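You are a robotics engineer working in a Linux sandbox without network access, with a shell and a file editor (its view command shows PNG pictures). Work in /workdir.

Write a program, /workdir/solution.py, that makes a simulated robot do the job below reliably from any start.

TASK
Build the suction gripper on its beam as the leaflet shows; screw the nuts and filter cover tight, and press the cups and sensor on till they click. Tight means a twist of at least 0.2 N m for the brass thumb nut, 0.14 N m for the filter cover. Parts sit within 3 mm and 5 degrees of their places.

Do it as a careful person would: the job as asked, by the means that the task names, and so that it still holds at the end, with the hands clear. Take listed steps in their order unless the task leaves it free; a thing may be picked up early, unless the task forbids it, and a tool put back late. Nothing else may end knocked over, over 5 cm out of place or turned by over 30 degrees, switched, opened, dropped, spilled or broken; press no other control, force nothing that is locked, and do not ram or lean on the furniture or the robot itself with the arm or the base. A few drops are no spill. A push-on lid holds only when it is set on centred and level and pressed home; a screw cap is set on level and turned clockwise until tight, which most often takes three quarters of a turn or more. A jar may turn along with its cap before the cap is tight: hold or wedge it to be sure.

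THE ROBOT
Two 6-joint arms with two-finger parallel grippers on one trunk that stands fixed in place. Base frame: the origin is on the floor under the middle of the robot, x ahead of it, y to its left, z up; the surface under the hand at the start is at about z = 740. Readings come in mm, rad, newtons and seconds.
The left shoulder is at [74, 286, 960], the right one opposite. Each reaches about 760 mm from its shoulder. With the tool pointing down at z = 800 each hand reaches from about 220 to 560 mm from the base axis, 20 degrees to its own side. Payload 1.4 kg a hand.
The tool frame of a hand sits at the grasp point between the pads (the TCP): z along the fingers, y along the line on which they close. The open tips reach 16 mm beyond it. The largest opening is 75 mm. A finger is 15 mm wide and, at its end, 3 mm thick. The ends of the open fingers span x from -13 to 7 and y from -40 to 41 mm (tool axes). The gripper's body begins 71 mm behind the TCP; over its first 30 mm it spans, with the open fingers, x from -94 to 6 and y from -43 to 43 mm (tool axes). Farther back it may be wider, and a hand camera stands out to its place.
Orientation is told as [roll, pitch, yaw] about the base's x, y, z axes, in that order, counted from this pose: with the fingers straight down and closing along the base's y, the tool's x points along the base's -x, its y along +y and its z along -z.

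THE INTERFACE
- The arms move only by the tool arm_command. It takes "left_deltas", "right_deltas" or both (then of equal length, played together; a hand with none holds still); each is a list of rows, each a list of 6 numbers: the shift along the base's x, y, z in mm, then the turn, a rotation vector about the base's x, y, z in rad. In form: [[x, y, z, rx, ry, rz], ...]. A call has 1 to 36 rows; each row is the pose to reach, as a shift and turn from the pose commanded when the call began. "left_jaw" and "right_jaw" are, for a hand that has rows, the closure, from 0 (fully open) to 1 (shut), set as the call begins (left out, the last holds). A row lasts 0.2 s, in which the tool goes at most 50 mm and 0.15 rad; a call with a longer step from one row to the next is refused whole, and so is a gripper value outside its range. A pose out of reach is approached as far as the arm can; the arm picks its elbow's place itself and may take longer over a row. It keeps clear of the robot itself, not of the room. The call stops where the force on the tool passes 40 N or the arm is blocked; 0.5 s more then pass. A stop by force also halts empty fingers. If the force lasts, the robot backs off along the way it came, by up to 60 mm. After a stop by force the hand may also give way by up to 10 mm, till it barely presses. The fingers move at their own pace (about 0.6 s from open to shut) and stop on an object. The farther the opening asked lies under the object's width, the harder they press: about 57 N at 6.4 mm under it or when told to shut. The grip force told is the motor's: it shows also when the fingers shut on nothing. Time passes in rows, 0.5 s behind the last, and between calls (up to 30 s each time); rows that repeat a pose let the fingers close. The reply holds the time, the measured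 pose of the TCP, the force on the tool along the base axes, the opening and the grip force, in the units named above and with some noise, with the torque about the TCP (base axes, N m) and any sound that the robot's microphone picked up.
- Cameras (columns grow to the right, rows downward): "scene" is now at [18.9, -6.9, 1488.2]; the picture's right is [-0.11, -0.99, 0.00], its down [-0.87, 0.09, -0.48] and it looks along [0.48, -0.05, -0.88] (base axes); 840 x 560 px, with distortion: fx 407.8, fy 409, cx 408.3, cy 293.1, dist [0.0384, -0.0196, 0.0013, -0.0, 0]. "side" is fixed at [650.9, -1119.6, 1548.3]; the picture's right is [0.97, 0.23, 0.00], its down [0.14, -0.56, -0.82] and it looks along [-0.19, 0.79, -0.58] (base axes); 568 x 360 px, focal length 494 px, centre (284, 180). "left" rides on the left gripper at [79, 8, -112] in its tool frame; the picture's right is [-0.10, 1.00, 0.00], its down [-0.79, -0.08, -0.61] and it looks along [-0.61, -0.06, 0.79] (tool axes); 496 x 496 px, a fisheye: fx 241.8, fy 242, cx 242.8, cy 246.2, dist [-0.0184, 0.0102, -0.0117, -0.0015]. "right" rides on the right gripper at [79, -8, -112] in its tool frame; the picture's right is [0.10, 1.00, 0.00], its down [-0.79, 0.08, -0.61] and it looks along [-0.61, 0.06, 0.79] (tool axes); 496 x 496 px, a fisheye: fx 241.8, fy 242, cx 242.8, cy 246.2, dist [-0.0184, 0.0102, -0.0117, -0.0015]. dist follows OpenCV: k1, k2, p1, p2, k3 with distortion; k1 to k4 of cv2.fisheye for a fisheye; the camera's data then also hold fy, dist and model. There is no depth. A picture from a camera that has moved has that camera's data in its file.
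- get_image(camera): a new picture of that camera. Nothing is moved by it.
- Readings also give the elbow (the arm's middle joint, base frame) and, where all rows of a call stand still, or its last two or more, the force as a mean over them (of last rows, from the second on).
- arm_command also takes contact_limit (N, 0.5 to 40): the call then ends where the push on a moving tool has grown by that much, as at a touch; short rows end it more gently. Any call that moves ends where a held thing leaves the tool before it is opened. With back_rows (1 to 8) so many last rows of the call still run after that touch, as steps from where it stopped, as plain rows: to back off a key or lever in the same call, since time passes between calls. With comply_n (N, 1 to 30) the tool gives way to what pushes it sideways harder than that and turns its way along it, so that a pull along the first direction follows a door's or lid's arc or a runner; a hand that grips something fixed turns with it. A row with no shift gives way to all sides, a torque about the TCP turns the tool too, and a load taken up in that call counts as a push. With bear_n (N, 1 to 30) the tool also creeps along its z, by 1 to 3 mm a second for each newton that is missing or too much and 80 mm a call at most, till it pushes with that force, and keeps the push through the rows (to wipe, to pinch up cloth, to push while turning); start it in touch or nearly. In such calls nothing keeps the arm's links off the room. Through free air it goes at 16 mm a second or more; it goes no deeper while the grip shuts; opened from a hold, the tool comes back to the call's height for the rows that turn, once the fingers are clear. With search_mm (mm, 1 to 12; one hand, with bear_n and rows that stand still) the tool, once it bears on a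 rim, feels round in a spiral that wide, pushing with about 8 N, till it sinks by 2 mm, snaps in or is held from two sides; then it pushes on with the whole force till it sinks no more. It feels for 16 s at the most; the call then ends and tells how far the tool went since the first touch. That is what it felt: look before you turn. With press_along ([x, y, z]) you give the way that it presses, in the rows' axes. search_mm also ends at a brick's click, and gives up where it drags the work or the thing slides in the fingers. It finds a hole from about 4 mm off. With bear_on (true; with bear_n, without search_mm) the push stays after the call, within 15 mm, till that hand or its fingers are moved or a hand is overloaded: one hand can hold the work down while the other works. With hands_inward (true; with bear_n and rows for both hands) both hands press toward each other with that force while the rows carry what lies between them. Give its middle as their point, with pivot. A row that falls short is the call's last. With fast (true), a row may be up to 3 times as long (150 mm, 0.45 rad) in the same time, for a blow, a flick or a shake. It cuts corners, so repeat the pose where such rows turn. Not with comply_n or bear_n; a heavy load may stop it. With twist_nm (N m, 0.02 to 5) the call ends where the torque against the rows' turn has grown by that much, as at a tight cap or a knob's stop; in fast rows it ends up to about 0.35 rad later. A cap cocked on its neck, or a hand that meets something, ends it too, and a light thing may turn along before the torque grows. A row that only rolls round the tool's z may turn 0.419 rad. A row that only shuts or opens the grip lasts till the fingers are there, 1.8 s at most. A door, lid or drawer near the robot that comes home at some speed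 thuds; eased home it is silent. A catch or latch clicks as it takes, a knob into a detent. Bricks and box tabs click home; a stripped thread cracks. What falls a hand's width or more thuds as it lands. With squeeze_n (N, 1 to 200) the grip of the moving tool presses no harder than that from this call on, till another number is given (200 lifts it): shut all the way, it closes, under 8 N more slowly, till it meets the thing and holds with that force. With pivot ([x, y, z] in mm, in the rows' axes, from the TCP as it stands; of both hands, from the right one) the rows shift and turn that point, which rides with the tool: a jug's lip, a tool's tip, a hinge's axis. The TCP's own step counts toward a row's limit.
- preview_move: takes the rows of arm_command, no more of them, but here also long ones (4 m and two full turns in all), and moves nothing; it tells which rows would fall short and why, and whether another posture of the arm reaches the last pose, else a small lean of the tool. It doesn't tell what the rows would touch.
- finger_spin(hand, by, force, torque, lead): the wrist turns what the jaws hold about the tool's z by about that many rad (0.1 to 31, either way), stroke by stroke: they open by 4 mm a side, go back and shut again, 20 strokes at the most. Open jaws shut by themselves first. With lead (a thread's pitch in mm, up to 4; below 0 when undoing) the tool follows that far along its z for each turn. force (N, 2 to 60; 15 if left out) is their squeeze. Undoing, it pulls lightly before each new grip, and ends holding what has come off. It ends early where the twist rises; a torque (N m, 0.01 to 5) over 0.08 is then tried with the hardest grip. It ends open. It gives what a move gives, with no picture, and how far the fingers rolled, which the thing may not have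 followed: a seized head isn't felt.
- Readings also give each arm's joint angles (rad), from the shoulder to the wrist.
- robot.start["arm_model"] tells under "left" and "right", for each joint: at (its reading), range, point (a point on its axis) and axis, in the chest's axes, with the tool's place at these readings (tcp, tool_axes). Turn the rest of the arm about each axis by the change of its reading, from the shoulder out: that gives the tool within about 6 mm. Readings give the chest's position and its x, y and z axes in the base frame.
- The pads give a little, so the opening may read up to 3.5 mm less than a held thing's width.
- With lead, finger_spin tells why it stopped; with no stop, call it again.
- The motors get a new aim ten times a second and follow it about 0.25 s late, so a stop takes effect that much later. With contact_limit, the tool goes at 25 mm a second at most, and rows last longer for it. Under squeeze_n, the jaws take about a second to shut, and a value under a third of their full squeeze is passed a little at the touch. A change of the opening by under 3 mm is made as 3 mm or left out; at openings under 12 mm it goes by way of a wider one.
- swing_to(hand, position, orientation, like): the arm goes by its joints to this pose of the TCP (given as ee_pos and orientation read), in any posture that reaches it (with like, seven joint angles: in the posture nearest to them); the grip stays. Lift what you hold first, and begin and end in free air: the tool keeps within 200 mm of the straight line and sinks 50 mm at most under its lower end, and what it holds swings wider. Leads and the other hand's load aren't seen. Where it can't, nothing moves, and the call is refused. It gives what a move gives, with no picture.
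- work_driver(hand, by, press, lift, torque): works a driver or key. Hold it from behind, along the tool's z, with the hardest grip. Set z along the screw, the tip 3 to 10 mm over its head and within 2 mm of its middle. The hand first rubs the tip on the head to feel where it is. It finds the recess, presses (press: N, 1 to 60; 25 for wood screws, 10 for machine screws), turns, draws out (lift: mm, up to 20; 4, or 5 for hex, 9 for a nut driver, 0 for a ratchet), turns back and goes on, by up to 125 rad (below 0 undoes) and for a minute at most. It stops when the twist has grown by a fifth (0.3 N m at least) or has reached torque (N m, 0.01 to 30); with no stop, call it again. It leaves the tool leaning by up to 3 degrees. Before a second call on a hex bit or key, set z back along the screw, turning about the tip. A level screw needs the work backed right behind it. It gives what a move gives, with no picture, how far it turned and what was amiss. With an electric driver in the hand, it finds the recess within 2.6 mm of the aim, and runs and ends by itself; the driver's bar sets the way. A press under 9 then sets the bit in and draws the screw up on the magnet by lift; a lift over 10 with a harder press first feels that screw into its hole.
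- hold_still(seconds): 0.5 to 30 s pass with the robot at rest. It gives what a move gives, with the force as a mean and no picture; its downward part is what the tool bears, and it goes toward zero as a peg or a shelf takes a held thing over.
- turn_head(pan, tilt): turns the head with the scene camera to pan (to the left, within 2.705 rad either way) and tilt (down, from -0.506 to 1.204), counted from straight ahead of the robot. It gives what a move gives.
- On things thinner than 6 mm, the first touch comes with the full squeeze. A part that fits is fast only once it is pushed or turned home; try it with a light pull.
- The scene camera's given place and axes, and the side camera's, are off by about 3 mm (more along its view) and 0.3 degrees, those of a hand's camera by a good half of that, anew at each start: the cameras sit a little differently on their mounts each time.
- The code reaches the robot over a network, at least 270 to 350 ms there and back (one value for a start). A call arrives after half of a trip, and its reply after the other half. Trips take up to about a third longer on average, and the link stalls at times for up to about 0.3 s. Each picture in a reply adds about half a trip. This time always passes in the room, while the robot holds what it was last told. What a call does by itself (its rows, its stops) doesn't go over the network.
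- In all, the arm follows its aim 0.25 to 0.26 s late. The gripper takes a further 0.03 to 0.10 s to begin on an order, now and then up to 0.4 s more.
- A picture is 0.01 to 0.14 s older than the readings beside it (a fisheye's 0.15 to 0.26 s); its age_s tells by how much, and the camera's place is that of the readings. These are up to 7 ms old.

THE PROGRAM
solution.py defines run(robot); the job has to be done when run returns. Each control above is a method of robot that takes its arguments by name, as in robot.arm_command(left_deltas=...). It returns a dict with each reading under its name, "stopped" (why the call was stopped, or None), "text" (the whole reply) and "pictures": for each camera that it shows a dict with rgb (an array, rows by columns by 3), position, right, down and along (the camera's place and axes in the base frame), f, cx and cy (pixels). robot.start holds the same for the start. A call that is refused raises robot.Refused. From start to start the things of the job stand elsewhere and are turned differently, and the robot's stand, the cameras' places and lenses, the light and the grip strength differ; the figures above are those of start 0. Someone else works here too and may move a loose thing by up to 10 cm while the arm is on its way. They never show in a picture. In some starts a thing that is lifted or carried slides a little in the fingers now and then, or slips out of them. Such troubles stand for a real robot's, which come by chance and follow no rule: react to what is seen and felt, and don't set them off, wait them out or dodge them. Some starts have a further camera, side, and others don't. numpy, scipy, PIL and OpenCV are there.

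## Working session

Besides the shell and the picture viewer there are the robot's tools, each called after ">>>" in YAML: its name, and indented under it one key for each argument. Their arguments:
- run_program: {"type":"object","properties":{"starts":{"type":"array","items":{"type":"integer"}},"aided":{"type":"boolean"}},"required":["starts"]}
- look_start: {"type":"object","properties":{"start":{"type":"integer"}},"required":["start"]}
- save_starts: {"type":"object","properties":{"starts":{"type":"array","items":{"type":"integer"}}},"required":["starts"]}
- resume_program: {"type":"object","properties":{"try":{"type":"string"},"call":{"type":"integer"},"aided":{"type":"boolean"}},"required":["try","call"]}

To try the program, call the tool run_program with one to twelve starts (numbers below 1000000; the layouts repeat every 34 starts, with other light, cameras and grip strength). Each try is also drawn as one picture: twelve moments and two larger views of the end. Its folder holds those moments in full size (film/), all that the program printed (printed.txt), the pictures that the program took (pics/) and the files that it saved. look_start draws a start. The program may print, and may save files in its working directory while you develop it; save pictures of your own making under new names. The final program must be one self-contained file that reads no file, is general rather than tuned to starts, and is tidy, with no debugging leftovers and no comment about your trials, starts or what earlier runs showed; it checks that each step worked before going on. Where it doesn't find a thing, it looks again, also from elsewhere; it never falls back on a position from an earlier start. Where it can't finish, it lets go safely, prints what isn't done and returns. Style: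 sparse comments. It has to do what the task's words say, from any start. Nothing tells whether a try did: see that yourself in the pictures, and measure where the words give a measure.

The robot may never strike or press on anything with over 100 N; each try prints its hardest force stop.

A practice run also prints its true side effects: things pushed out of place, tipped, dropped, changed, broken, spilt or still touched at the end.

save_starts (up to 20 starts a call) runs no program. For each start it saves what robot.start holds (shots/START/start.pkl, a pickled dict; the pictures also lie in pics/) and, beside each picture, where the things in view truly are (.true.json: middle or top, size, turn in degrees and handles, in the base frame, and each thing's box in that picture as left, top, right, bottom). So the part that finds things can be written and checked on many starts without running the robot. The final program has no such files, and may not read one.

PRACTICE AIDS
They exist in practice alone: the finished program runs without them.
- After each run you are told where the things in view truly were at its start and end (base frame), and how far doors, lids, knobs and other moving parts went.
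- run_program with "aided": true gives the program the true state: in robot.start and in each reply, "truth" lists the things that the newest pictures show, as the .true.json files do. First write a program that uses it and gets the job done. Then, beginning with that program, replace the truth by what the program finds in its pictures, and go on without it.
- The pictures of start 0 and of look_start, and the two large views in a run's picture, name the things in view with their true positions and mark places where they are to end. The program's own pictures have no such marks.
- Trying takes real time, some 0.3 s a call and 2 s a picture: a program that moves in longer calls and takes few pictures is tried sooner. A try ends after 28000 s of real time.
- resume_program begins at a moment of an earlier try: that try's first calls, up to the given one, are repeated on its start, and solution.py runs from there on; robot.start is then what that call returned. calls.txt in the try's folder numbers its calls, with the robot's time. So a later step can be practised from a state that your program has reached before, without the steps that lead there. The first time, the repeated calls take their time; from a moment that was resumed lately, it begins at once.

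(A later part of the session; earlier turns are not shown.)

```bash
cd /workdir; sed -n 420,900p src/60_job.py
```

```text
        """The tool's pose that has the held part over its seat, offset along and across the heading."""
        seat, grip = move.seat, inv(self.hold)
        if seat.kind in ROUND:
            S = pose(rz(move.end_heading - yaw_of(grip)), seat.p)
        else:
            S = min((seat.T @ pose(rz(turn)) for turn in (0, np.pi)), key=lambda S: abs(wrap(yaw_of(S @ grip) - move.end_heading)))
        return shifted(S @ grip, rz(move.end_heading) @ [*offset, height])

    @property
    def foot(self):
        return apply(self.active.tool, self.hold[:3, 3])

    def standing(self, move):
        """The held part's foot from its seat: along the heading, across it and up."""
        return (self.foot - move.seat.p) @ rz(move.end_heading)

    def tap(self, move, offset):
        """Lowers a cup on its pin by the shoulder alone. Returns where it came down, or None if it went on."""
        arm, top = move.hold.arm, FEEL["cup"].rise - 0.4
        slant = arm.slant(self.foot)
        for _ in range(4):
            hover = self.goal(move, top + 4, offset + 4 * slant)
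            if abs(heading_and_lean(hover)[1] - move.end_lean) > rad(11):
                raise Moved("the cup has turned in the fingers")
            arm.settle(hover, (0.45, 0.18, 2.0, 0.035), self.hold[:3, 3], 4, slant)
            self.sight(arm, move.seat)
            *over, height = self.standing(move)
            tried = over - slant * (height - top)
            if (abs(tried - offset) < (0.65, 0.27)).all():
                break
        note('hover', offset, tried, self.standing(move), np.degrees(self.held.T[:3, 2] @ rz(move.end_heading))[:2], true_of(self.held))
        for depth, limit in ((height - top + 5.5, 4.3), (5.0, 5.6)):
            arm.send(arm.dip_commands(self.foot, depth))
            self.sight(arm, move.seat)
            stand, ray = self.standing(move), (self.foot - (arm.tool @ arm.mount)[:3, 3]) @ rz(move.end_heading)
            level = stand[2] - stand[0] * ray[2] / ray[0]      # errors of range cancel in this
            note('TAP', offset, tried, stand, level, np.degrees(self.held.T[:3, 2] @ rz(move.end_heading))[:2], true_of(self.held))
            if level < limit and norm(stand[:2]) < 3:
                return None
            if level > 6.8 and stand[2] < top + 1.2:
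                break
        if abs(stand[2] - top) < 2.5 and (level > 6.5 or abs(stand[0]) > 2):
            self.touch(arm, top - stand[2])
            tried = tried + (self.standing(move) - stand)[:2]
            note('touched', tried)
        self.lift_off(move)
        return tried

    def lift_off(self, move):
        arm = move.hold.arm
        for _ in range(3):
            short = FEEL[move.seat.kind].rise + 3 - self.standing(move)[2]
            if short > 1:
                arm.send(arm.dip_commands(self.foot, -short))
        arm.relax()

    def twirl(self, move, offset):
        """Works the held part onto its pin. Returns where it came down, or None if it went on."""
        arm, kind, feel = move.hold.arm, move.seat.kind, FEEL[move.seat.kind]

        def sunk(height):
            self.sight(arm)
            stand, tilt = self.standing(move), tilt_of(self.held.T)
            note('twirl', kind, stand, np.degrees(tilt), arm.force @ rz(move.end_heading), arm.opening, true_of(self.held))
            return stand[2] < height and norm(stand[:2]) < 3.2 and tilt < 0.12

        if abs(heading_and_lean(self.goal(move, 0))[1] - move.end_lean) > rad(14):
            raise Moved(f"the {kind} has turned in the fingers")
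        arm.glide(self.goal(move, feel.rise + 3.2, offset), speed=40)
        for again in (True, False):
            arm.settle(self.goal(move, feel.rise + 1.8, offset), (0.4, 0.35, 0.8, 0.02), self.hold[:3, 3], 5)
            if again:
                self.sight(arm)
        note('hover', offset, self.standing(move), np.degrees(self.held.T[:3, 2] @ rz(move.end_heading))[:2], true_of(self.held))
        arm.twirl(self.goal(move, feel.rise, offset), self.foot, 2.3, feel.force, feel.angles)
        note('read', self.standing(move))
        entered = sunk(feel.rise - feel.drop)
        if entered and kind in ("cross arm", "filter", "sensor"):
            for height, force in ((9, 4), (0, 4), (0, 7), (0, 12))[kind != "cross arm":]:
                if force < 10 or self.standing(move)[2] > LOOSE_HEIGHT[kind]:
                    arm.push(self.goal(move, height), self.foot, force)
                note('push', self.standing(move), arm.force @ rz(move.end_heading))
            entered = sunk(LOOSE_HEIGHT[kind] + 1)
        if entered:
            return None
        self.rise(arm, max(feel.rise + 4 - self.standing(move)[2], 4))
        return offset - [0.4, 0]

    def insert(self, move):
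        """Feels the held part onto its pin and lets it go there."""
        arm, seat, kind = move.hold.arm, move.seat, move.seat.kind
        seat.T, snaps, clear = seat.home, arm.snaps, 29 if kind == "cover" else FEEL[kind].rise
        self.approach(arm, seat.p, move.end_heading, move.end_lean)
        self.travel(arm, self.goal(move, clear + 14))
        self.check_base(self.sight(arm, seat), seat)
        if kind in ("cover", "cup"):
            arm.glide(self.goal(move, clear + 4.5, (0.8, 0)), speed=40)
            self.sight(arm, seat)
        if kind == "cover":
            arm.settle(self.goal(move, clear + 3), (0.8, 0.8, 1.5, 0.02), self.hold[:3, 3])
        bias = self.bias.setdefault((arm.name, kind), np.array([1.3 * (kind != "cup"), 0]))
        search = Search(bias, (0.9, 0.35), (1.0, 0.45)) if kind == "cup" else Search(bias, (1.6, 0.8), (1.4, 1.4))
        for _ in range(14 if kind == "cup" else 10):
            offset = search.aim()
            missed = self.tap(move, offset) if kind == "cup" else self.twirl(move, offset)
            if missed is None:
                break
            search.miss(missed)
        else:
            raise Trouble(f"the {kind} does not find its pin")
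        bias += 0.3 * (offset - bias)
        clicked = kind == "sensor" and (arm.snaps > snaps or arm.snap_down(self.foot))
        self.release(arm, self.handle.width + 12)
        seat.T, seat.filled = raised(seat.home, {"nut": 6, "cover": 6, "cup": 1.5, "sensor": 1.5 * (not clicked)}.get(kind, 0)), True
        self.rise(arm, 32)
        height = self.measure(arm, seat)
        if height is None or height > LOOSE_HEIGHT[kind] or tilt_of(seat.T) > (0.06 if kind == "cross arm" else 0.2):
            self.examine(seat)
        if clicked or kind in ("cross arm", "filter"):
            seat.T, seat.fast = seat.home, True

    def check_base(self, view, seat):
        """Makes sure that what a nut or the cover is to hold down is still there."""
        for base in self.world.fitted if seat.kind in TIGHT else ():
            if norm(base.p[:2] - seat.p[:2]) < 5:
                fit = view.fit([base], self.world.around(base) + [self.held], [1, 1, 1, 0.01, 0.01, 0.03], (4, 3, 2))
                note('  base', base.kind, fit.score, int(fit.count), deg(fit.x))
                if fit.score < 0.2 and fit.count > 40:
                    base.fast = False
                    self.examine(base)
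                    base.T, base.fast = base.home, True
                    raise Moved(f"the {base.kind} was in doubt")

    def examine(self, seat):
        """Looks at a doubtful part from all sides, and counts it loose or lost unless it sits on its seat."""
        views, others, tried = self.inspect(seat.p), self.world.around(seat), []
        for height in (0, 4, 8, FEEL[seat.kind].rise):
            part = Part(seat.kind, raised(seat.home, height))
            spread = [1.0, 1.0, 2.0, 0.05, 0.05, 1e-4 if seat.kind in ROUND else 0.04]
            locate(views, part, others, spread, (5, 3, 2))
            tried.append((locate(views, part, others, spread, (3, 2)), part))
        score, part = max(tried, key=lambda t: t[0])
        off = gap(seat.home, part.T)
        note('examine', seat.kind, score, deg(off))
        if score > 0.35 and off[2] < LOOSE_HEIGHT[seat.kind] and norm(off[:2]) < 2.5 and tilt_of(part.T) < 0.22 and seat.tries < 4:
            seat.T = part.T
            return
        seat.filled, seat.tries, seat.T, self.last_seen = False, 0, seat.home, seat.p
        if score > 0.35:
            part.inspected = True
            self.world.loose.append(part)
        else:
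            self.look_closer(views)
        raise Trouble(f"the {seat.kind} does not sit on its seat")

    def screw(self, seat):
        handle = HANDLES[seat.kind][0]
        opening, home = handle.width + 13, seat.home[:3, 3]
        arm, lean, first, last = Planner(self.world, self.arms).sweep(seat, opening)
        sweep, middle, feed = first - last, (first + last) / 2, (1.0 if seat.kind == "nut" else 1.6) / (2 * np.pi)
        note('screw', seat.kind, arm.name, np.degrees([lean, first, last]))

        def at(heading):
            return grasp_pose(home + UP * (height + handle.point[2]), heading, lean)

        def turn(to, opening, wait, force=0.0, **options):
            heading = middle + wrap(yaw_of(arm.tool) - middle)
            reply = arm.stroke(at(heading), home, to - heading, opening, wait, force, **options)
            return reply["stopped"], wrap(yaw_of(arm.tool) - middle) + middle - heading

        def measured():
            arm.grip(opening, 3)
            found = self.measure(arm, seat)
            if found is None:
                self.rise(arm, 35)
                self.examine(seat)
            return np.clip(seat.p[2] - home[2], 0, 9)

        height, budget = np.clip(seat.p[2] - home[2], 0, 9), 12 * 2 * np.pi
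        self.approach(arm, home, middle, lean)
        self.travel(arm, raised(at(first), 35), opening)
        height = measured()
        arm.glide(at(first), speed=50)
        arm.settle(at(first), point=GRIP)
        unseen = 0.0
        while budget > 0:
            stopped, angle = turn(last, 0, 5, 3 * (height > 4.5), squeeze_n=20, twist_nm=0.15)
            note('stroke', np.degrees(angle), (apply(arm.tool, GRIP) - home) @ rz(middle), arm.force, arm.twist_about(home), arm.opening, height)
            budget, unseen, height = budget - sweep, unseen - angle, max(height + feed * angle, 0)
            if stopped or unseen > (2.5 if height > 4.5 else 7):
                arm.relax()
                height, unseen = measured(), 0.0
            if stopped and height > 2.5:
                turn(middle, opening, 1)
                turn(first, 0, 5, squeeze_n=20)
            elif stopped:
                turn(min(middle + rad(25), first), opening, 1)
                arm.settle(at(yaw_of(arm.tool)), (0.7, 0.7, 1, 0.03), GRIP)
                seat.fast = self.tighten(arm, home, 1.5 * TIGHT[seat.kind] + 0.13 + 0.15 * np.sin(abs(lean)))
                arm.relax()
                if seat.fast:
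                    break
            turn(first, opening, 3)
        arm.grip(opening, 3)
        self.rise(arm, 32)
        height = self.measure(arm, seat)
        seat.fast = seat.fast and height is not None and height < 2.5
        if not seat.fast:
            self.examine(seat)
            raise Trouble(f"the {seat.kind} is not tight")
        seat.T = seat.home

    @staticmethod
    def tighten(arm, centre, torque):
        """Turns in small steps with the hardest grip. Returns whether the torque was reached."""
        arm.grip(0, 6, squeeze_n=200)
        start, twists = arm.tool, [0]
        for angle in rad(np.arange(4, 49, 4)):
            reply = arm.send(arm.commands_for([turned(start, -angle, centre)])[0] * 4)
            twists.append(arm.twist_about(centre))
            note('  tighten', np.degrees([angle, yaw_of(arm.tool) - yaw_of(start)]), twists[-1], arm.force, arm.opening)
            if reply["stopped"] or np.mean(twists[-2:]) > torque or twists[-1] > torque + 0.1:
                return not reply["stopped"]
        return False

    def press(self, seat):
        """Presses a part home with the shut fingers."""
        top = seat.shape.hull[:, 2].max()
        arm, heading, lean = Planner(self.world, self.arms).stance(seat.home[:3, 3] + UP * top, seat)
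        note('press', seat.kind, arm.name, np.degrees([heading, lean]))
        ahead, seat.tries = (1, -1, 3, 0)[seat.tries % 4], seat.tries + 1

        def above(height):
            point = np.r_[seat.home[:2, 3], seat.p[2] + top + height] + rz(heading)[:, 0] * ahead
            return grasp_pose(point, heading, lean, TIP)

        self.approach(arm, seat.p, heading, lean)
        self.travel(arm, above(18))
        arm.grip(0, 4, squeeze_n=10)
        self.look(arm)
        arm.glide(above(3), speed=40)
        arm.settle(above(2), (0.8, 0.6, 1, 0.03), TIP)
        note('above', (apply(arm.tool, TIP) - seat.home[:3, 3]) @ rz(heading), seat.p[2] - seat.home[2, 3])
        arm.send(arm.dip_commands(apply(arm.tool, TIP), 6))
        note('touch', (apply(arm.tool, TIP) - seat.home[:3, 3]) @ rz(heading))
        seat.fast = arm.snap_down(apply(arm.tool, TIP))
        self.rise(arm, 20)
        arm.grip(50, 3)
        seat.T = seat.home
        height = self.measure(arm, seat)
        note('pressed', seat.fast, height, true_of(seat))
        if not seat.fast or height is None:
            seat.fast = False
            self.examine(seat)
            raise Trouble(f"the {seat.kind} did not click")
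        seat.T = seat.home

    # ---- the whole

    def step(self, kind):
        """Does the next thing toward fitting all parts of a kind."""
        for part in [part for part in self.world.loose if part.centre[2] > TABLE + BEAM_TOP]:
            move = Planner(self.world, self.arms).clearing(part)
            if move.part is not None:
                return self.carry_out(move)
        for seat in self.world.fitted:
            if not seat.fast and seat.kind in TIGHT:
                return self.screw(seat)
            if not seat.fast and seat.kind in ("cup", "sensor"):
                return self.press(seat)
        self.find_missing(kind)
        parts = [part for part in self.world.loose if part.kind == kind]
        if not parts:
            raise Trouble(f"no {kind} was found")
        move = Planner(self.world, self.arms).next_move(kind)
        if move.part is None:
            self.lose(parts[0])
        return self.carry_out(move)

    def carry_out(self, move):
        note('=====', describe(move))
        self.pick(move)
        return self.put(move) if move.seat is None else self.insert(move)

    def recover(self):
        """Lifts the hand clear and sets down what it still holds."""
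        arm = self.active
        arm.unsettle(0.08)
        arm.relax()
        height, ahead = np.clip(900 - arm.tool[2, 3], 2, 30), 20 * (arm.tool[0, 3] < PLATFORM[0] + 60)
        try:
            self.rise(arm, height, ahead=ahead)
        except Trouble:
            self.last_seen, self.held = arm.tool[:3, 3], None
            arm.grip(min(arm.opening + 12, 75))
            self.rise(arm, height, ahead=ahead)
        if self.held:
            self.sight(arm)
            move = Planner(self.world, self.arms).unloading(arm, self.held, self.handle)
            if move.part is None:
                raise Trouble(f"no place for the {self.held.kind}")
            note('===== unload', describe(move))
            self.put(move)

    def build(self):
        self.begin()
        steps, setbacks, shaken = Counter(), Counter(), False
        while shaken or not all(seat.fast for seat in self.world.seats):
            kind = next((seat.kind for seat in self.world.seats if not seat.fast), "sensor")
            steps[kind], self.attempt = steps[kind] + 1, None
            checkpoint(self, shaken)
            if steps[kind] > 50 + 12 * NEEDED[kind] or setbacks[kind] > 12 + 2 * NEEDED[kind]:
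                raise Trouble(f"the {kind} takes too many tries")
            try:
                if shaken:
                    self.recover()
                else:
                    self.step(kind)
                shaken = False
            except (Trouble, self.robot.Refused) as trouble:
                note('TROUBLE', repr(trouble))
                setbacks[kind], shaken = setbacks[kind] + 1, True
                if self.attempt and not isinstance(trouble, Moved):
                    self.attempt[0].failures.append(self.attempt[1])

    def withdraw(self):
        """Lets go of anything held, low over the table, and takes the hands away."""
        for _ in range(3):
            try:
                if self.held:
                    self.recover()
                for arm in list(self.unparked):
                    self.park(arm)
                return
            except (Trouble, self.robot.Refused):
                continue


def run(robot):
    robot = tap(robot)
    job = Job(robot)
    job = restored(job)
    try:
        job.build()
    except (Trouble, robot.Refused) as trouble:
        print("Stopped:", trouble)
    job.withdraw()
    left = [seat.kind for seat in job.world.seats if not seat.fast] if job.world else list(NEEDED)
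    print("Not done: " + ", ".join(left) if left else "The suction gripper is built.")
```

```bash
cd /workdir; cat src/40_world.py; cat src/20_models.py
```

```text
# ---------------------------------------------------------------- the table

CELL = 2.5
GRID = np.stack(np.meshgrid(np.arange(100, 1020, CELL), np.arange(-620, 620, CELL), indexing="ij"), -1)
PLATFORM = 168, 865     # front edge and top of the platform that carries the arms
OTHER, WOOD, GREY, GOLD, RED, BLUE = range(6)
KINDS_BY_TINT = {BLUE: ["cross arm"], GOLD: ["nut", "sensor"], RED: ["cup"], GREY: ["cover", "filter"]}
TILTS = {"nut": (45, 90, 135), "cup": (80,), "filter": (90,), "cover": (90,)}


def cells(X):
    ij = np.clip(np.round((X[..., :2] - GRID[0, 0]) / CELL).astype(int), 0, np.array(GRID.shape[:2]) - 1)
    return ij[..., 0], ij[..., 1]


def disc(radius):
    n = int(radius / CELL + 0.5)
    return (np.hypot(*np.mgrid[-n:n + 1, -n:n + 1]) * CELL <= radius + 0.5).astype(np.uint8)


def tint_of(colour):
    r, g, b = np.moveaxis(colour, -1, 0)
    rules = [(r > 1.6 * g + 4, RED), (b > 1.5 * r + 6, BLUE), ((g > 1.6 * b + 4) & (r > g), GOLD),
             (b > 0.84 * r, GREY), (g > 70, WOOD)]
    return np.select(*zip(*rules), OTHER).astype(np.uint8)


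class Level:
    """What some views show at each cell of a level, apart from the bodies already known."""

    def __init__(self, views, height, area, known, top):
        self.views, self.area = views, area
        self.points = np.c_[GRID[area], np.full(area.sum(), TABLE + height)]
        self.tints, self.greens, self.weights = [], [], []
        for view in views:
            uv = np.zeros(GRID.shape)
            uv[area] = view.project(self.points)
            colour = sample(view.image, uv)[area]
            self.tints.append(tint_of(colour))
            self.greens.append(colour[:, 1].copy())
            D = self.points - view.eye
            far, ground = norm(D, axis=1), self.points - D * (height - 1) / D[:, 2:]
            self.weights.append(view.shows(self.points) * np.minimum(280 / far, 1.4)**3 * (far < 560) * top[cells(ground)])
        self.doubt = 0.02 + 0.12 * sum(self.weights)
        self.explain(known)

    def explain(self, bodies):
        for view, tints, greens, weights in zip(self.views, self.tints, self.greens, self.weights):
            k = np.flatnonzero(weights)
            D = self.points[k] - view.eye
            depth, colour, who = cast(bodies, view.eye, unit(D))
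            k, far, depth, colour = (a[who != -1] for a in (k, norm(D, axis=1), depth, colour))
            alike = (tints[k] != GREY) | ((greens[k] > 0.58 * colour[:, 1]) & (greens[k] < 1.25 * colour[:, 1]))
            weights[k[(depth < far) | ((tint_of(colour) == tints[k]) & alike)]] = 0

    def share(self, tint):
        votes = np.zeros(self.area.shape, np.float32)
        votes[self.area] = sum(w * (t == tint) for t, w in zip(self.tints, self.weights)) / (sum(self.weights) + self.doubt)
        return votes


def find_rectangle(votes, width, length, yaws, rim=8):
    """The rectangle that stands out best from its rim: how well, and its pose on the table."""
    n = int((np.hypot(width, length) / 2 + rim) / CELL) + 1
    spots, best = np.moveaxis(np.mgrid[-n:n + 1, -n:n + 1], 0, -1) * CELL, (-1, None)
    for yaw in yaws:
        out = (abs(spots @ rz(yaw)[:2, :2]) - [width / 2, length / 2]).max(-1)
        inner = np.clip(0.5 - out / CELL, 0, 1)
        ring = np.clip(0.5 - (out - rim) / CELL, 0, 1) - inner
        merit = cv2.filter2D(votes, -1, inner / inner.sum() - 0.7 * ring / ring.sum(), borderType=cv2.BORDER_CONSTANT)
        ij = np.unravel_index(merit.argmax(), merit.shape)
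        if merit[ij] > best[0]:
            best = merit[ij], pose(rz(yaw), (*GRID[ij], TABLE))
    return best


def draw(heights, body):
    """Raises a height map to the top of each of the body's solids."""
    for solid in body.shape.solids:
        X = apply(body.T, solid.hull)
        lo, hi = cells(X.min(0) - CELL), cells(X.max(0) + CELL)
        patch = heights[lo[0]:hi[0] + 1, lo[1]:hi[1] + 1]
        outline = cv2.convexHull(np.round((X[:, :2] - GRID[lo])[:, ::-1] / CELL * 16).astype(np.int32))
        inside = cv2.fillConvexPoly(np.zeros(patch.shape, np.uint8), outline, 1, shift=4) > 0
        patch[inside] = np.maximum(patch[inside], X[:, 2].max())


class World:
    def __init__(self, beam):
        self.beam, self.seats = beam, seats_on(beam)
        self.plates, self.leaflet, self.loose, self.blobs, self.vacated = [], [], [], [], []
        self.top, self.wall = np.ones(GRID.shape[:2], bool), np.inf

    @property
    def fitted(self):
        return [seat for seat in self.seats if seat.filled]

    @property
    def bars(self):
        return [seat for seat in self.fitted if seat.kind == "cross arm"]

    @property
    def marks(self):
        """The things whose places are known best."""
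        return [self.beam] + [seat for seat in self.seats if seat.fast and seat.kind in ("cross arm", "nut")]

    def bodies(self, *without):
        return [b for b in [self.beam] + self.plates + self.leaflet + self.loose + self.fitted if b not in without]

    def around(self, body, reach=150):
        return [b for b in self.bodies(body) if norm(b.centre - body.centre) < b.shape.radius + body.shape.radius + reach]

    def missing(self, kind):
        return max(NEEDED[kind] - sum(p.kind == kind for p in self.loose + self.fitted), 0)

    def ground(self):
        """Heights of the table, the robot's own platform and the leaflet."""
        heights = np.where(GRID[..., 0] < PLATFORM[0], PLATFORM[1], TABLE).astype(np.float32)
        heights[GRID[..., 0] < 108] = 1000
        for body in self.leaflet:
            foot = (GRID - body.p[:2]) @ rz(yaw_of(body.T))[:2, :2]
            under = (foot[..., 0] > -3) & (abs(foot[..., 1]) < body.shape.hull[:, 1].max() + 3)
            heights[under] += np.minimum((foot[under, 0] + 3) * np.tan(LEAFLET_SLOPE), 270)
        return heights

    def map_table(self, views):
        """Finds the table's top, the leaflet and the plates."""
        everywhere = np.ones(GRID.shape[:2], bool)
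        level = Level(views, 1, everywhere, [self.beam], everywhere)
        wood, grey = level.share(WOOD), level.share(GREY)
        _, labels, stats, _ = cv2.connectedComponentsWithStats(cv2.erode((wood > 0.5).astype(np.uint8), disc(4)))
        outline = cv2.findNonZero((labels == 1 + stats[1:, cv2.CC_STAT_AREA].argmax()).astype(np.uint8))
        self.top = cv2.dilate(cv2.fillConvexPoly(np.zeros(wood.shape, np.uint8), cv2.convexHull(outline), 1), disc(4)) > 0
        self.wall = GRID[self.top][:, 1].max()
        foot = np.minimum(np.roll(grey, -2, 0), np.roll(wood, 3, 0)) * (abs(GRID[..., 0] - self.beam.p[0] - 150) < 120)
        merit, T = find_rectangle(foot, 8, 420, rad(np.arange(-20, 20.1, 0.5)))
        note('leaflet',merit,T[:3,3])
        self.leaflet = [Body(LEAFLET, T @ pose(ry(-LEAFLET_SLOPE), (-4, 0, 0)))] if merit > 0.25 else []
        votes, self.plates = Level(views, PLATE_TOP, self.top, [self.beam] + self.leaflet, self.top).share(GREY), []
        for shape in PLATES:
            merit, T = find_rectangle(votes, *np.ptp(shape.hull, axis=0)[:2], rad(np.arange(0, 180, 3)))
            if merit > 0.5:
                plate = Body(shape, T)
                locate(self.best_views(views, plate.centre, 4), plate, self.bodies(), [2, 2, 0.01, 1e-4, 1e-4, 0.03], (4, 3, 2))
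                self.plates.append(plate)
                footprint = np.zeros_like(votes)
                draw(footprint, plate)
                votes[footprint > 0] = 0

    def best_views(self, views, point, count):
        """The nearest views with a free sight of the point, from different sides."""
        ring = point + corners((-12, 12), (-12, 12), (0, 8))
        known, ranked, chosen = self.bodies(), [], []
        for view in views:
            far = norm(ring - view.eye, axis=1)
            clear = view.shows(ring) & (cast(known, view.eye, unit(ring - view.eye))[0] > far - 10)
            if clear.mean() > 0.6:
                ranked.append((clear.mean()**2 / far.mean(), view))
        while ranked and len(chosen) < count:
            ranked.sort(key=lambda r: r[0])
            chosen.append(ranked.pop()[1])
            way = unit(chosen[-1].eye - point)
            ranked = [(w * min(1, 0.55 + 0.6 * norm(unit(v.eye - point) - way)), v) for w, v in ranked]
        return chosen

    def resting(self, kind, R, xy, floor=0):
        """A part turned by R with its middle over xy: on the table or a plate, or on a higher floor."""
        shape = SHAPES[kind]
        on_plate = any(p.shape.distance(apply(inv(p.T), [[*xy, TABLE + 4]]))[0] < 0 for p in self.plates)
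        z = TABLE + (floor or PLATE_TOP * on_plate) - (shape.hull @ R[2]).min()
        return Part(kind, pose(R, (*(xy - R[:2] @ shape.centre), z)))

    def guesses(self, kind, xy, yaw, usual, floor):
        """Ways in which a part may rest, each with the spread of its fit."""
        flat, turning, free = [5, 5, 0.01, 1e-4, 1e-4, 1e-4], [5, 5, 0.01, 1e-4, 1e-4, 0.2], [5, 5, 2, 0.15, 0.15, 0.25]
        ways = [rz(a) for a in np.arange(12) * np.pi / 6]
        if kind == "cross arm":
            turns = [(rz(yaw), turning)] if usual else [(rz(yaw) @ ry(rad(a)), free) for a in (90, -90, 110, -110)]
        elif kind == "sensor":
            faces = (ry(np.pi / 2), np.eye(3), rx(np.pi)) if usual else (rx(np.pi / 2),)
            turns = [(R @ face, turning) for face in faces for R in ways[:6 if abs(face[2, 2]) > 0.5 else 12]]
        elif usual:
            turns = [(np.eye(3), flat)] + [(rx(np.pi), flat)] * (kind in ("nut", "cup"))
        else:
            turns = [(R @ ry(rad(a)), free) for a in TILTS[kind] for R in ways] + [(rx(np.pi), flat)] * (kind == "cover")
        return [(self.resting(kind, R, xy, floor), spread) for R, spread in turns]

    def identify(self, views, kinds, xy, yaw, floor):
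        """The kind and pose that best explain the edges round a spot: score and part."""
        views = self.best_views(views, np.r_[xy, TABLE + floor + 12], 3)
        others = [b for b in self.bodies() if norm(b.centre[:2] - xy) < b.shape.radius + 150]
        best = (0.0, None)
        for usual in (True, False):
            for kind in kinds if best[0] < 0.7 else ():
                tried = [(locate(views[:1], part, others, spread, (6, 4, 3, 2)), part, spread)
                         for part, spread in self.guesses(kind, xy, yaw, usual, floor)]
                for _, part, spread in sorted(tried, key=lambda t: -t[0])[:6]:
                    locate(views[::-1], part, others, spread, (4, 3, 2))
                    score = locate(views, part, others, np.minimum(spread, [1, 1, 1, 0.05, 0.05, 0.05]), (3, 2))
                    score -= 0.1 * (not usual or part.T[2, 2] < -0.9) + 0.06 * max(abs(self.support_gap(part, others)) - 1.5, 0)
                    best = max(best, (score, part), key=lambda b: b[0])
        if best[1] and best[1].kind == "sensor" and sum(seam(view, best[1]) for view in views) < -0.03:
            best[1].T = best[1].flipped.T
        return best

    @staticmethod
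    def support_gap(part, others):
        """How far a part floats over what is under and round it; below 0 where it overlaps."""
        X = apply(part.T, np.vstack([part.shape.hull, part.shape.centre]))
        return min([X[:, 2].min() - TABLE] + [b.shape.distance(apply(inv(b.T), X)).min() for b in others])

    def search(self, views):
        """Adds the parts that the views show and that are not yet known, on the table and on the work."""
        (taken, work), self.blobs = np.zeros((2, *self.top.shape), np.float32), []
        for body in self.leaflet:
            draw(taken, body)
        draw(work, self.beam)
        top = cv2.erode(self.top.astype(np.uint8), disc(3)) > 0
        area = top & (cv2.dilate(taken, disc(6)) == 0) & (work == 0) & (GRID[..., 0] < 860)
        for body in self.bars:
            draw(work, body)
        found = self.search_level(Level(views, 12, area, self.bodies(), top), KINDS_BY_TINT)
        if self.missing("filter") or self.missing("cover"):
            found += self.search_level(Level(views, 22, area, self.bodies(), top), [GREY])
        for floor in (BEAM_TOP, BEAM_TOP - BAR_FOOT + BAR_TOP) if self.bars else ():
            area = cv2.dilate((abs(work - TABLE - floor) < 1).astype(np.uint8), disc(8)) > 0
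            tints = [tint for tint in (GOLD, RED) if any(map(self.missing, KINDS_BY_TINT[tint]))]
            found += self.search_level(Level(views, floor + 9, area, self.bodies(), top), tints, floor) if tints else []
        return found

    def search_level(self, level, tints, floor=0):
        taken, spot, found = np.zeros(GRID.shape[:2], np.float32), disc(7), []
        for part in self.loose:
            draw(taken, part)
        for tint in tints:
            kinds, untried = KINDS_BY_TINT[tint], (cv2.dilate(taken, disc(4)) == 0).astype(np.float32)
            for _ in range(NEEDED[kinds[0]] + 5):
                votes = level.share(tint) * untried
                dense = cv2.filter2D(votes, -1, spot / spot.sum())
                if dense.max() < (0.4 if tint == GREY else 0.5) or (tint == GREY and not any(map(self.missing, kinds))):
                    break
                if tint == BLUE:
                    merit, T = find_rectangle(votes, 22, 140, rad(np.arange(0, 180, 6)))
                    xy, yaw = T[:2, 3], yaw_of(T)
                    if merit < 0.3:
                        break
                else:
                    xy, yaw = GRID[np.unravel_index(dense.argmax(), dense.shape)], 0.0
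                    for _ in range(4):
                        w = (votes > 0.6 * dense.max()) * (norm(GRID - xy, axis=-1) < 24) + 1e-12
                        xy = np.tensordot(w, GRID, 2) / w.sum()
                score, part = self.identify(level.views, kinds, xy, yaw, floor)
                note('  blob', kinds, floor, xy, float(dense.max()), score, part and (part.kind, part.centre.round(1), round(np.degrees(tilt_of(part.T)))))
                untried[norm(GRID - xy, axis=-1) < 20] = 0
                if part and score + 0.4 * dense.max() > (0.62 if self.missing(part.kind) and not floor else 0.75):
                    part.score = score
                    self.loose.append(part)
                    found.append(part)
                    level.explain([part])
                else:
                    self.blobs.append((score + 0.4 * dense.max(), kinds, xy))
        return found

    def suspects(self):
        """Spots of the right colour for a missing part at which the last search made out nothing."""
        blobs = sorted(self.blobs, key=lambda blob: -blob[0])
        return [xy for merit, kinds, xy in blobs if merit > 0.33 and any(map(self.missing, kinds))]

    def absent(self, view, part, fit):
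        """Whether a view shows plainly that the part is not where it was."""
        if fit.count < 15 or fit.score > 0.4:
            return False
        points = apply(fit.D @ part.T, part.shape.centre + 0.6 * (part.shape.edges(UP)[0] - part.shape.centre))
        points = points[view.shows(points)]
        _, colour, who = cast([part.moved(fit.D)] + self.around(part), view.eye, unit(points - view.eye))
        if (who == 0).sum() < 20:
            return False
        seen = sample(view.image, view.project(points[who == 0])[None])[0]
        glare = seen[:, 1] > 1.2 * COLOUR["table"][1]
        agree = np.mean(glare | (tint_of(seen) == tint_of(colour[who == 0])))
        note('   absent?', part.kind, part.centre, fit.score, fit.count, agree)
        return agree < (0.7 if fit.score < 0.08 else 0.5)

    def recheck(self, view, point, without):
        """Forgets the parts near a point that have been moved, and returns them."""
        near = [p for p in self.loose if p is not without and norm(p.centre - point) < 130 + p.shape.radius
                and not any(norm(p.centre - place) < 6 for place in self.vacated)]
        spread = [2.5, 2.5, 1.0, 1e-4, 1e-4, 0.03]
        gone = [p for p in near if self.absent(view, p, view.fit([p], self.around(p), spread, (5, 3, 2), p.centre))]
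        self.loose = [p for p in self.loose if p not in gone]
        self.vacated += [p.centre for p in gone]
        return gone


# ---------------------------------------------------------------- the things

BEAM_TOP = 44.0
STUDS = (-138.7, -46.2, 46.2, 138.7)
STUD_TOP = 68.5
FILTER_Y, FILTER_SEAT, FILTER_PIN, COVER_SEAT = -198.2, 54.8, 69.2, 48.5
SENSOR_Y, SENSOR_PIN = 198.0, 53.5
BAR_FOOT, BAR_TOP = 9.4, 21.4
NIPPLE_Y, NIPPLE_FOOT, NIPPLE_TOP = 56.15, 38.5, 46.7
PLATE_TOP, LEAFLET_SLOPE = 8.0, rad(60)


def lathe(paint, profile, xy=(0, 0)):
    return [Cone(paint, xy, z0, z1, r0, r1) for (z0, r0), (z1, r1) in zip(profile, profile[1:]) if z1 > z0]


def spot(paint, z, r, xy=(0, 0)):
    return Cone(paint, xy, z - 0.05, z + 0.05, r)


def beam_shape():
    solids = [Box("alu", (-15, 15), (-220, 220), (14.4, BEAM_TOP)), Box("jig", (-26, 26), (-236.2, 236.2), (0, 5.5))]
    for s in (-1, 1):
        solids.append(Box("jig", (-19.9, 19.9), (s * 220.5, s * 232.2), (5.5, 24)))
        solids += [Box("jig", (u * 15.5, u * 25.1), (s * 80.2, s * 104.5), (5.5, 28)) for u in (-1, 1)]
        solids.append(Cone("steel", (0, SENSOR_Y + 10 * s), BEAM_TOP, SENSOR_PIN, 2.5))
    solids += [Cone("steel", (0, y), BEAM_TOP, STUD_TOP, 3) for y in STUDS] + [Box("steel", (15, 28), (-16, 16), (23, 35))]
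    solids += lathe("black", [(BEAM_TOP, 14.3), (COVER_SEAT, 14.3), (COVER_SEAT, 11.1), (FILTER_SEAT, 11.1)], (0, FILTER_Y))
    return Shape(solids + [Cone("brass", (0, FILTER_Y), FILTER_SEAT, FILTER_PIN, 3.25)])


def cross_arm_shape():
    solids = [Box("blue", (-10.9, 10.9), (-69.7, 69.7), (10.3, 21.7)), spot("black", 21.7, 3.1)]
    for s in (-1, 1):
        xy = (0, s * NIPPLE_Y)
        solids += [Box("blue", (-10.8, 10.8), (s * 15.7, s * 20.6), (0, 10.3)), Cone("steel", xy, 21.7, 24.8, 6.9),
                   Cone("steel", xy, 24.8, NIPPLE_FOOT, 5.3), Cone("brass", xy, NIPPLE_FOOT, NIPPLE_TOP, 2.85)]
    return Shape(solids)


def plate_shape(width, length, xs, ys):
    slab = Box("plate", (-width / 2, width / 2), (-length / 2, length / 2), (0, PLATE_TOP))
    return Shape([slab] + [Cone("steel", xy, PLATE_TOP, 17, 2.2) for xy in itertools.product(xs, ys)])


BEAM = beam_shape()
PIN = Shape(lathe("brass", [(0, 2.85), (6.6, 2.85), (8.2, 1.3)]))
PLATES = [plate_shape(86, 180, (-23, 23), (-69, -23, 23, 69)), plate_shape(95, 95, (-28, 28), (-28, 28)),
          plate_shape(56, 110, [0], (-31, 31))]
LEAFLET = Shape([Box("paper", (0, 300), (-211, 211), (-2, 0))])
BELLOWS = lathe("red", [(0, 7.2), (8.2, 7.2), (12.65, 10.8), (16.4, 7.45), (23, 11.4)])
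SHAPES = {
    "cross arm": cross_arm_shape(),
    "nut": Shape(lathe("brass", [(0, 6.5), (5.8, 6.5), (5.8, 12.6), (13.9, 12.6)]) + [spot("black", z, 3.1) for z in (0, 13.9)]),
    "cup": Shape(BELLOWS + [spot("mouth", 0, 3.2)]),
    "filter": Shape(lathe("white", [(0, 8.0), (22, 8.0)]) + [spot("jig", z, 3.85) for z in (0, 22)]),
    "cover": Shape(lathe("cover", [(0, 15.75), (12.75, 15.75), (12.75, 14.8), (33.4, 14.8), (35.45, 12.85)])),
    "sensor": Shape([Box("yellow", (-9, 9), (-16.9, 16.9), (0, 29.8))]
                    + [spot("lens", 30.0, 4.6, (0, y)) for y in (-7.3, 7.3)]
                    + [spot("bore", 0.0, 2.6, (0, y)) for y in (-10, 10)]),
}
IN_HAND = {**SHAPES, "cup": Shape(BELLOWS + [spot("mouth", 23, 10.6)])}    # the fingers shade a cup's mouth
NEEDED = {"cross arm": 4, "nut": 4, "cup": 8, "filter": 1, "cover": 1, "sensor": 1}
ROUND = ("nut", "cup", "filter", "cover")


class Part(Body):
    def __init__(self, kind, T):
        super().__init__(SHAPES[kind], T)
        self.kind, self.doubt, self.score, self.inspected = kind, 1.2, 1.0, False

    @property
    def flipped(self):
        return Part(self.kind, self.T @ twist(np.r_[0, 0, 0, np.pi, 0, 0], self.shape.centre))

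    @property
    def upright(self):
        return tilt_of(self.T) < 0.2


def seam(view, sensor):
    """How plainly a view shows the seam of the sensor's case near its foot; below 0 where it is near the other end."""
    eye, heights = apply(inv(sensor.T), view.eye), np.arange(6.9, 23, 0.5)
    across = np.linspace(-0.8, 0.8, 24)
    face = ([9 * np.sign(eye[0])], 16.9 * across) if abs(eye[0]) > 0.7 * abs(eye[1]) else (9 * across, [16.9 * np.sign(eye[1])])
    X = apply(sensor.T, corners(*face, heights)).reshape(len(across), -1, 3)
    X = X[view.shows(X).all(1)]
    if len(X) < 8:
        return 0.0
    shade = np.log(sample(view.image, view.project(X))[..., :2].sum(-1) + 1).mean(0)
    dips = (shade[:-8] + shade[8:]) / 2 - shade[4:-4]
    return dips[:8].max() - dips[-8:].max()


class Seat(Part):
    """The place of a part on the beam or on a cross arm; once filled, that part."""

    def __init__(self, kind, parent, p, R=None):
        self.parent, self.local = parent, pose(R, p)
        self.filled, self.fast, self.tries = False, False, 0
        super().__init__(kind, self.home)

    @property
    def home(self):
        return self.parent.T @ self.local


def seats_on(beam):
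    foot = BEAM_TOP - BAR_FOOT
    bars = [Seat("cross arm", beam, (0, y, foot), rz(np.pi / 2)) for y in STUDS]
    return (bars + [Seat("nut", beam, (0, y, foot + BAR_TOP)) for y in STUDS]
            + [Seat("cup", bar, (0, y, NIPPLE_FOOT)) for y in (-NIPPLE_Y, NIPPLE_Y) for bar in bars]
            + [Seat("filter", beam, (0, FILTER_Y, FILTER_SEAT)), Seat("cover", beam, (0, FILTER_Y, COVER_SEAT)),
               Seat("sensor", beam, (0, SENSOR_Y, BEAM_TOP))])
```

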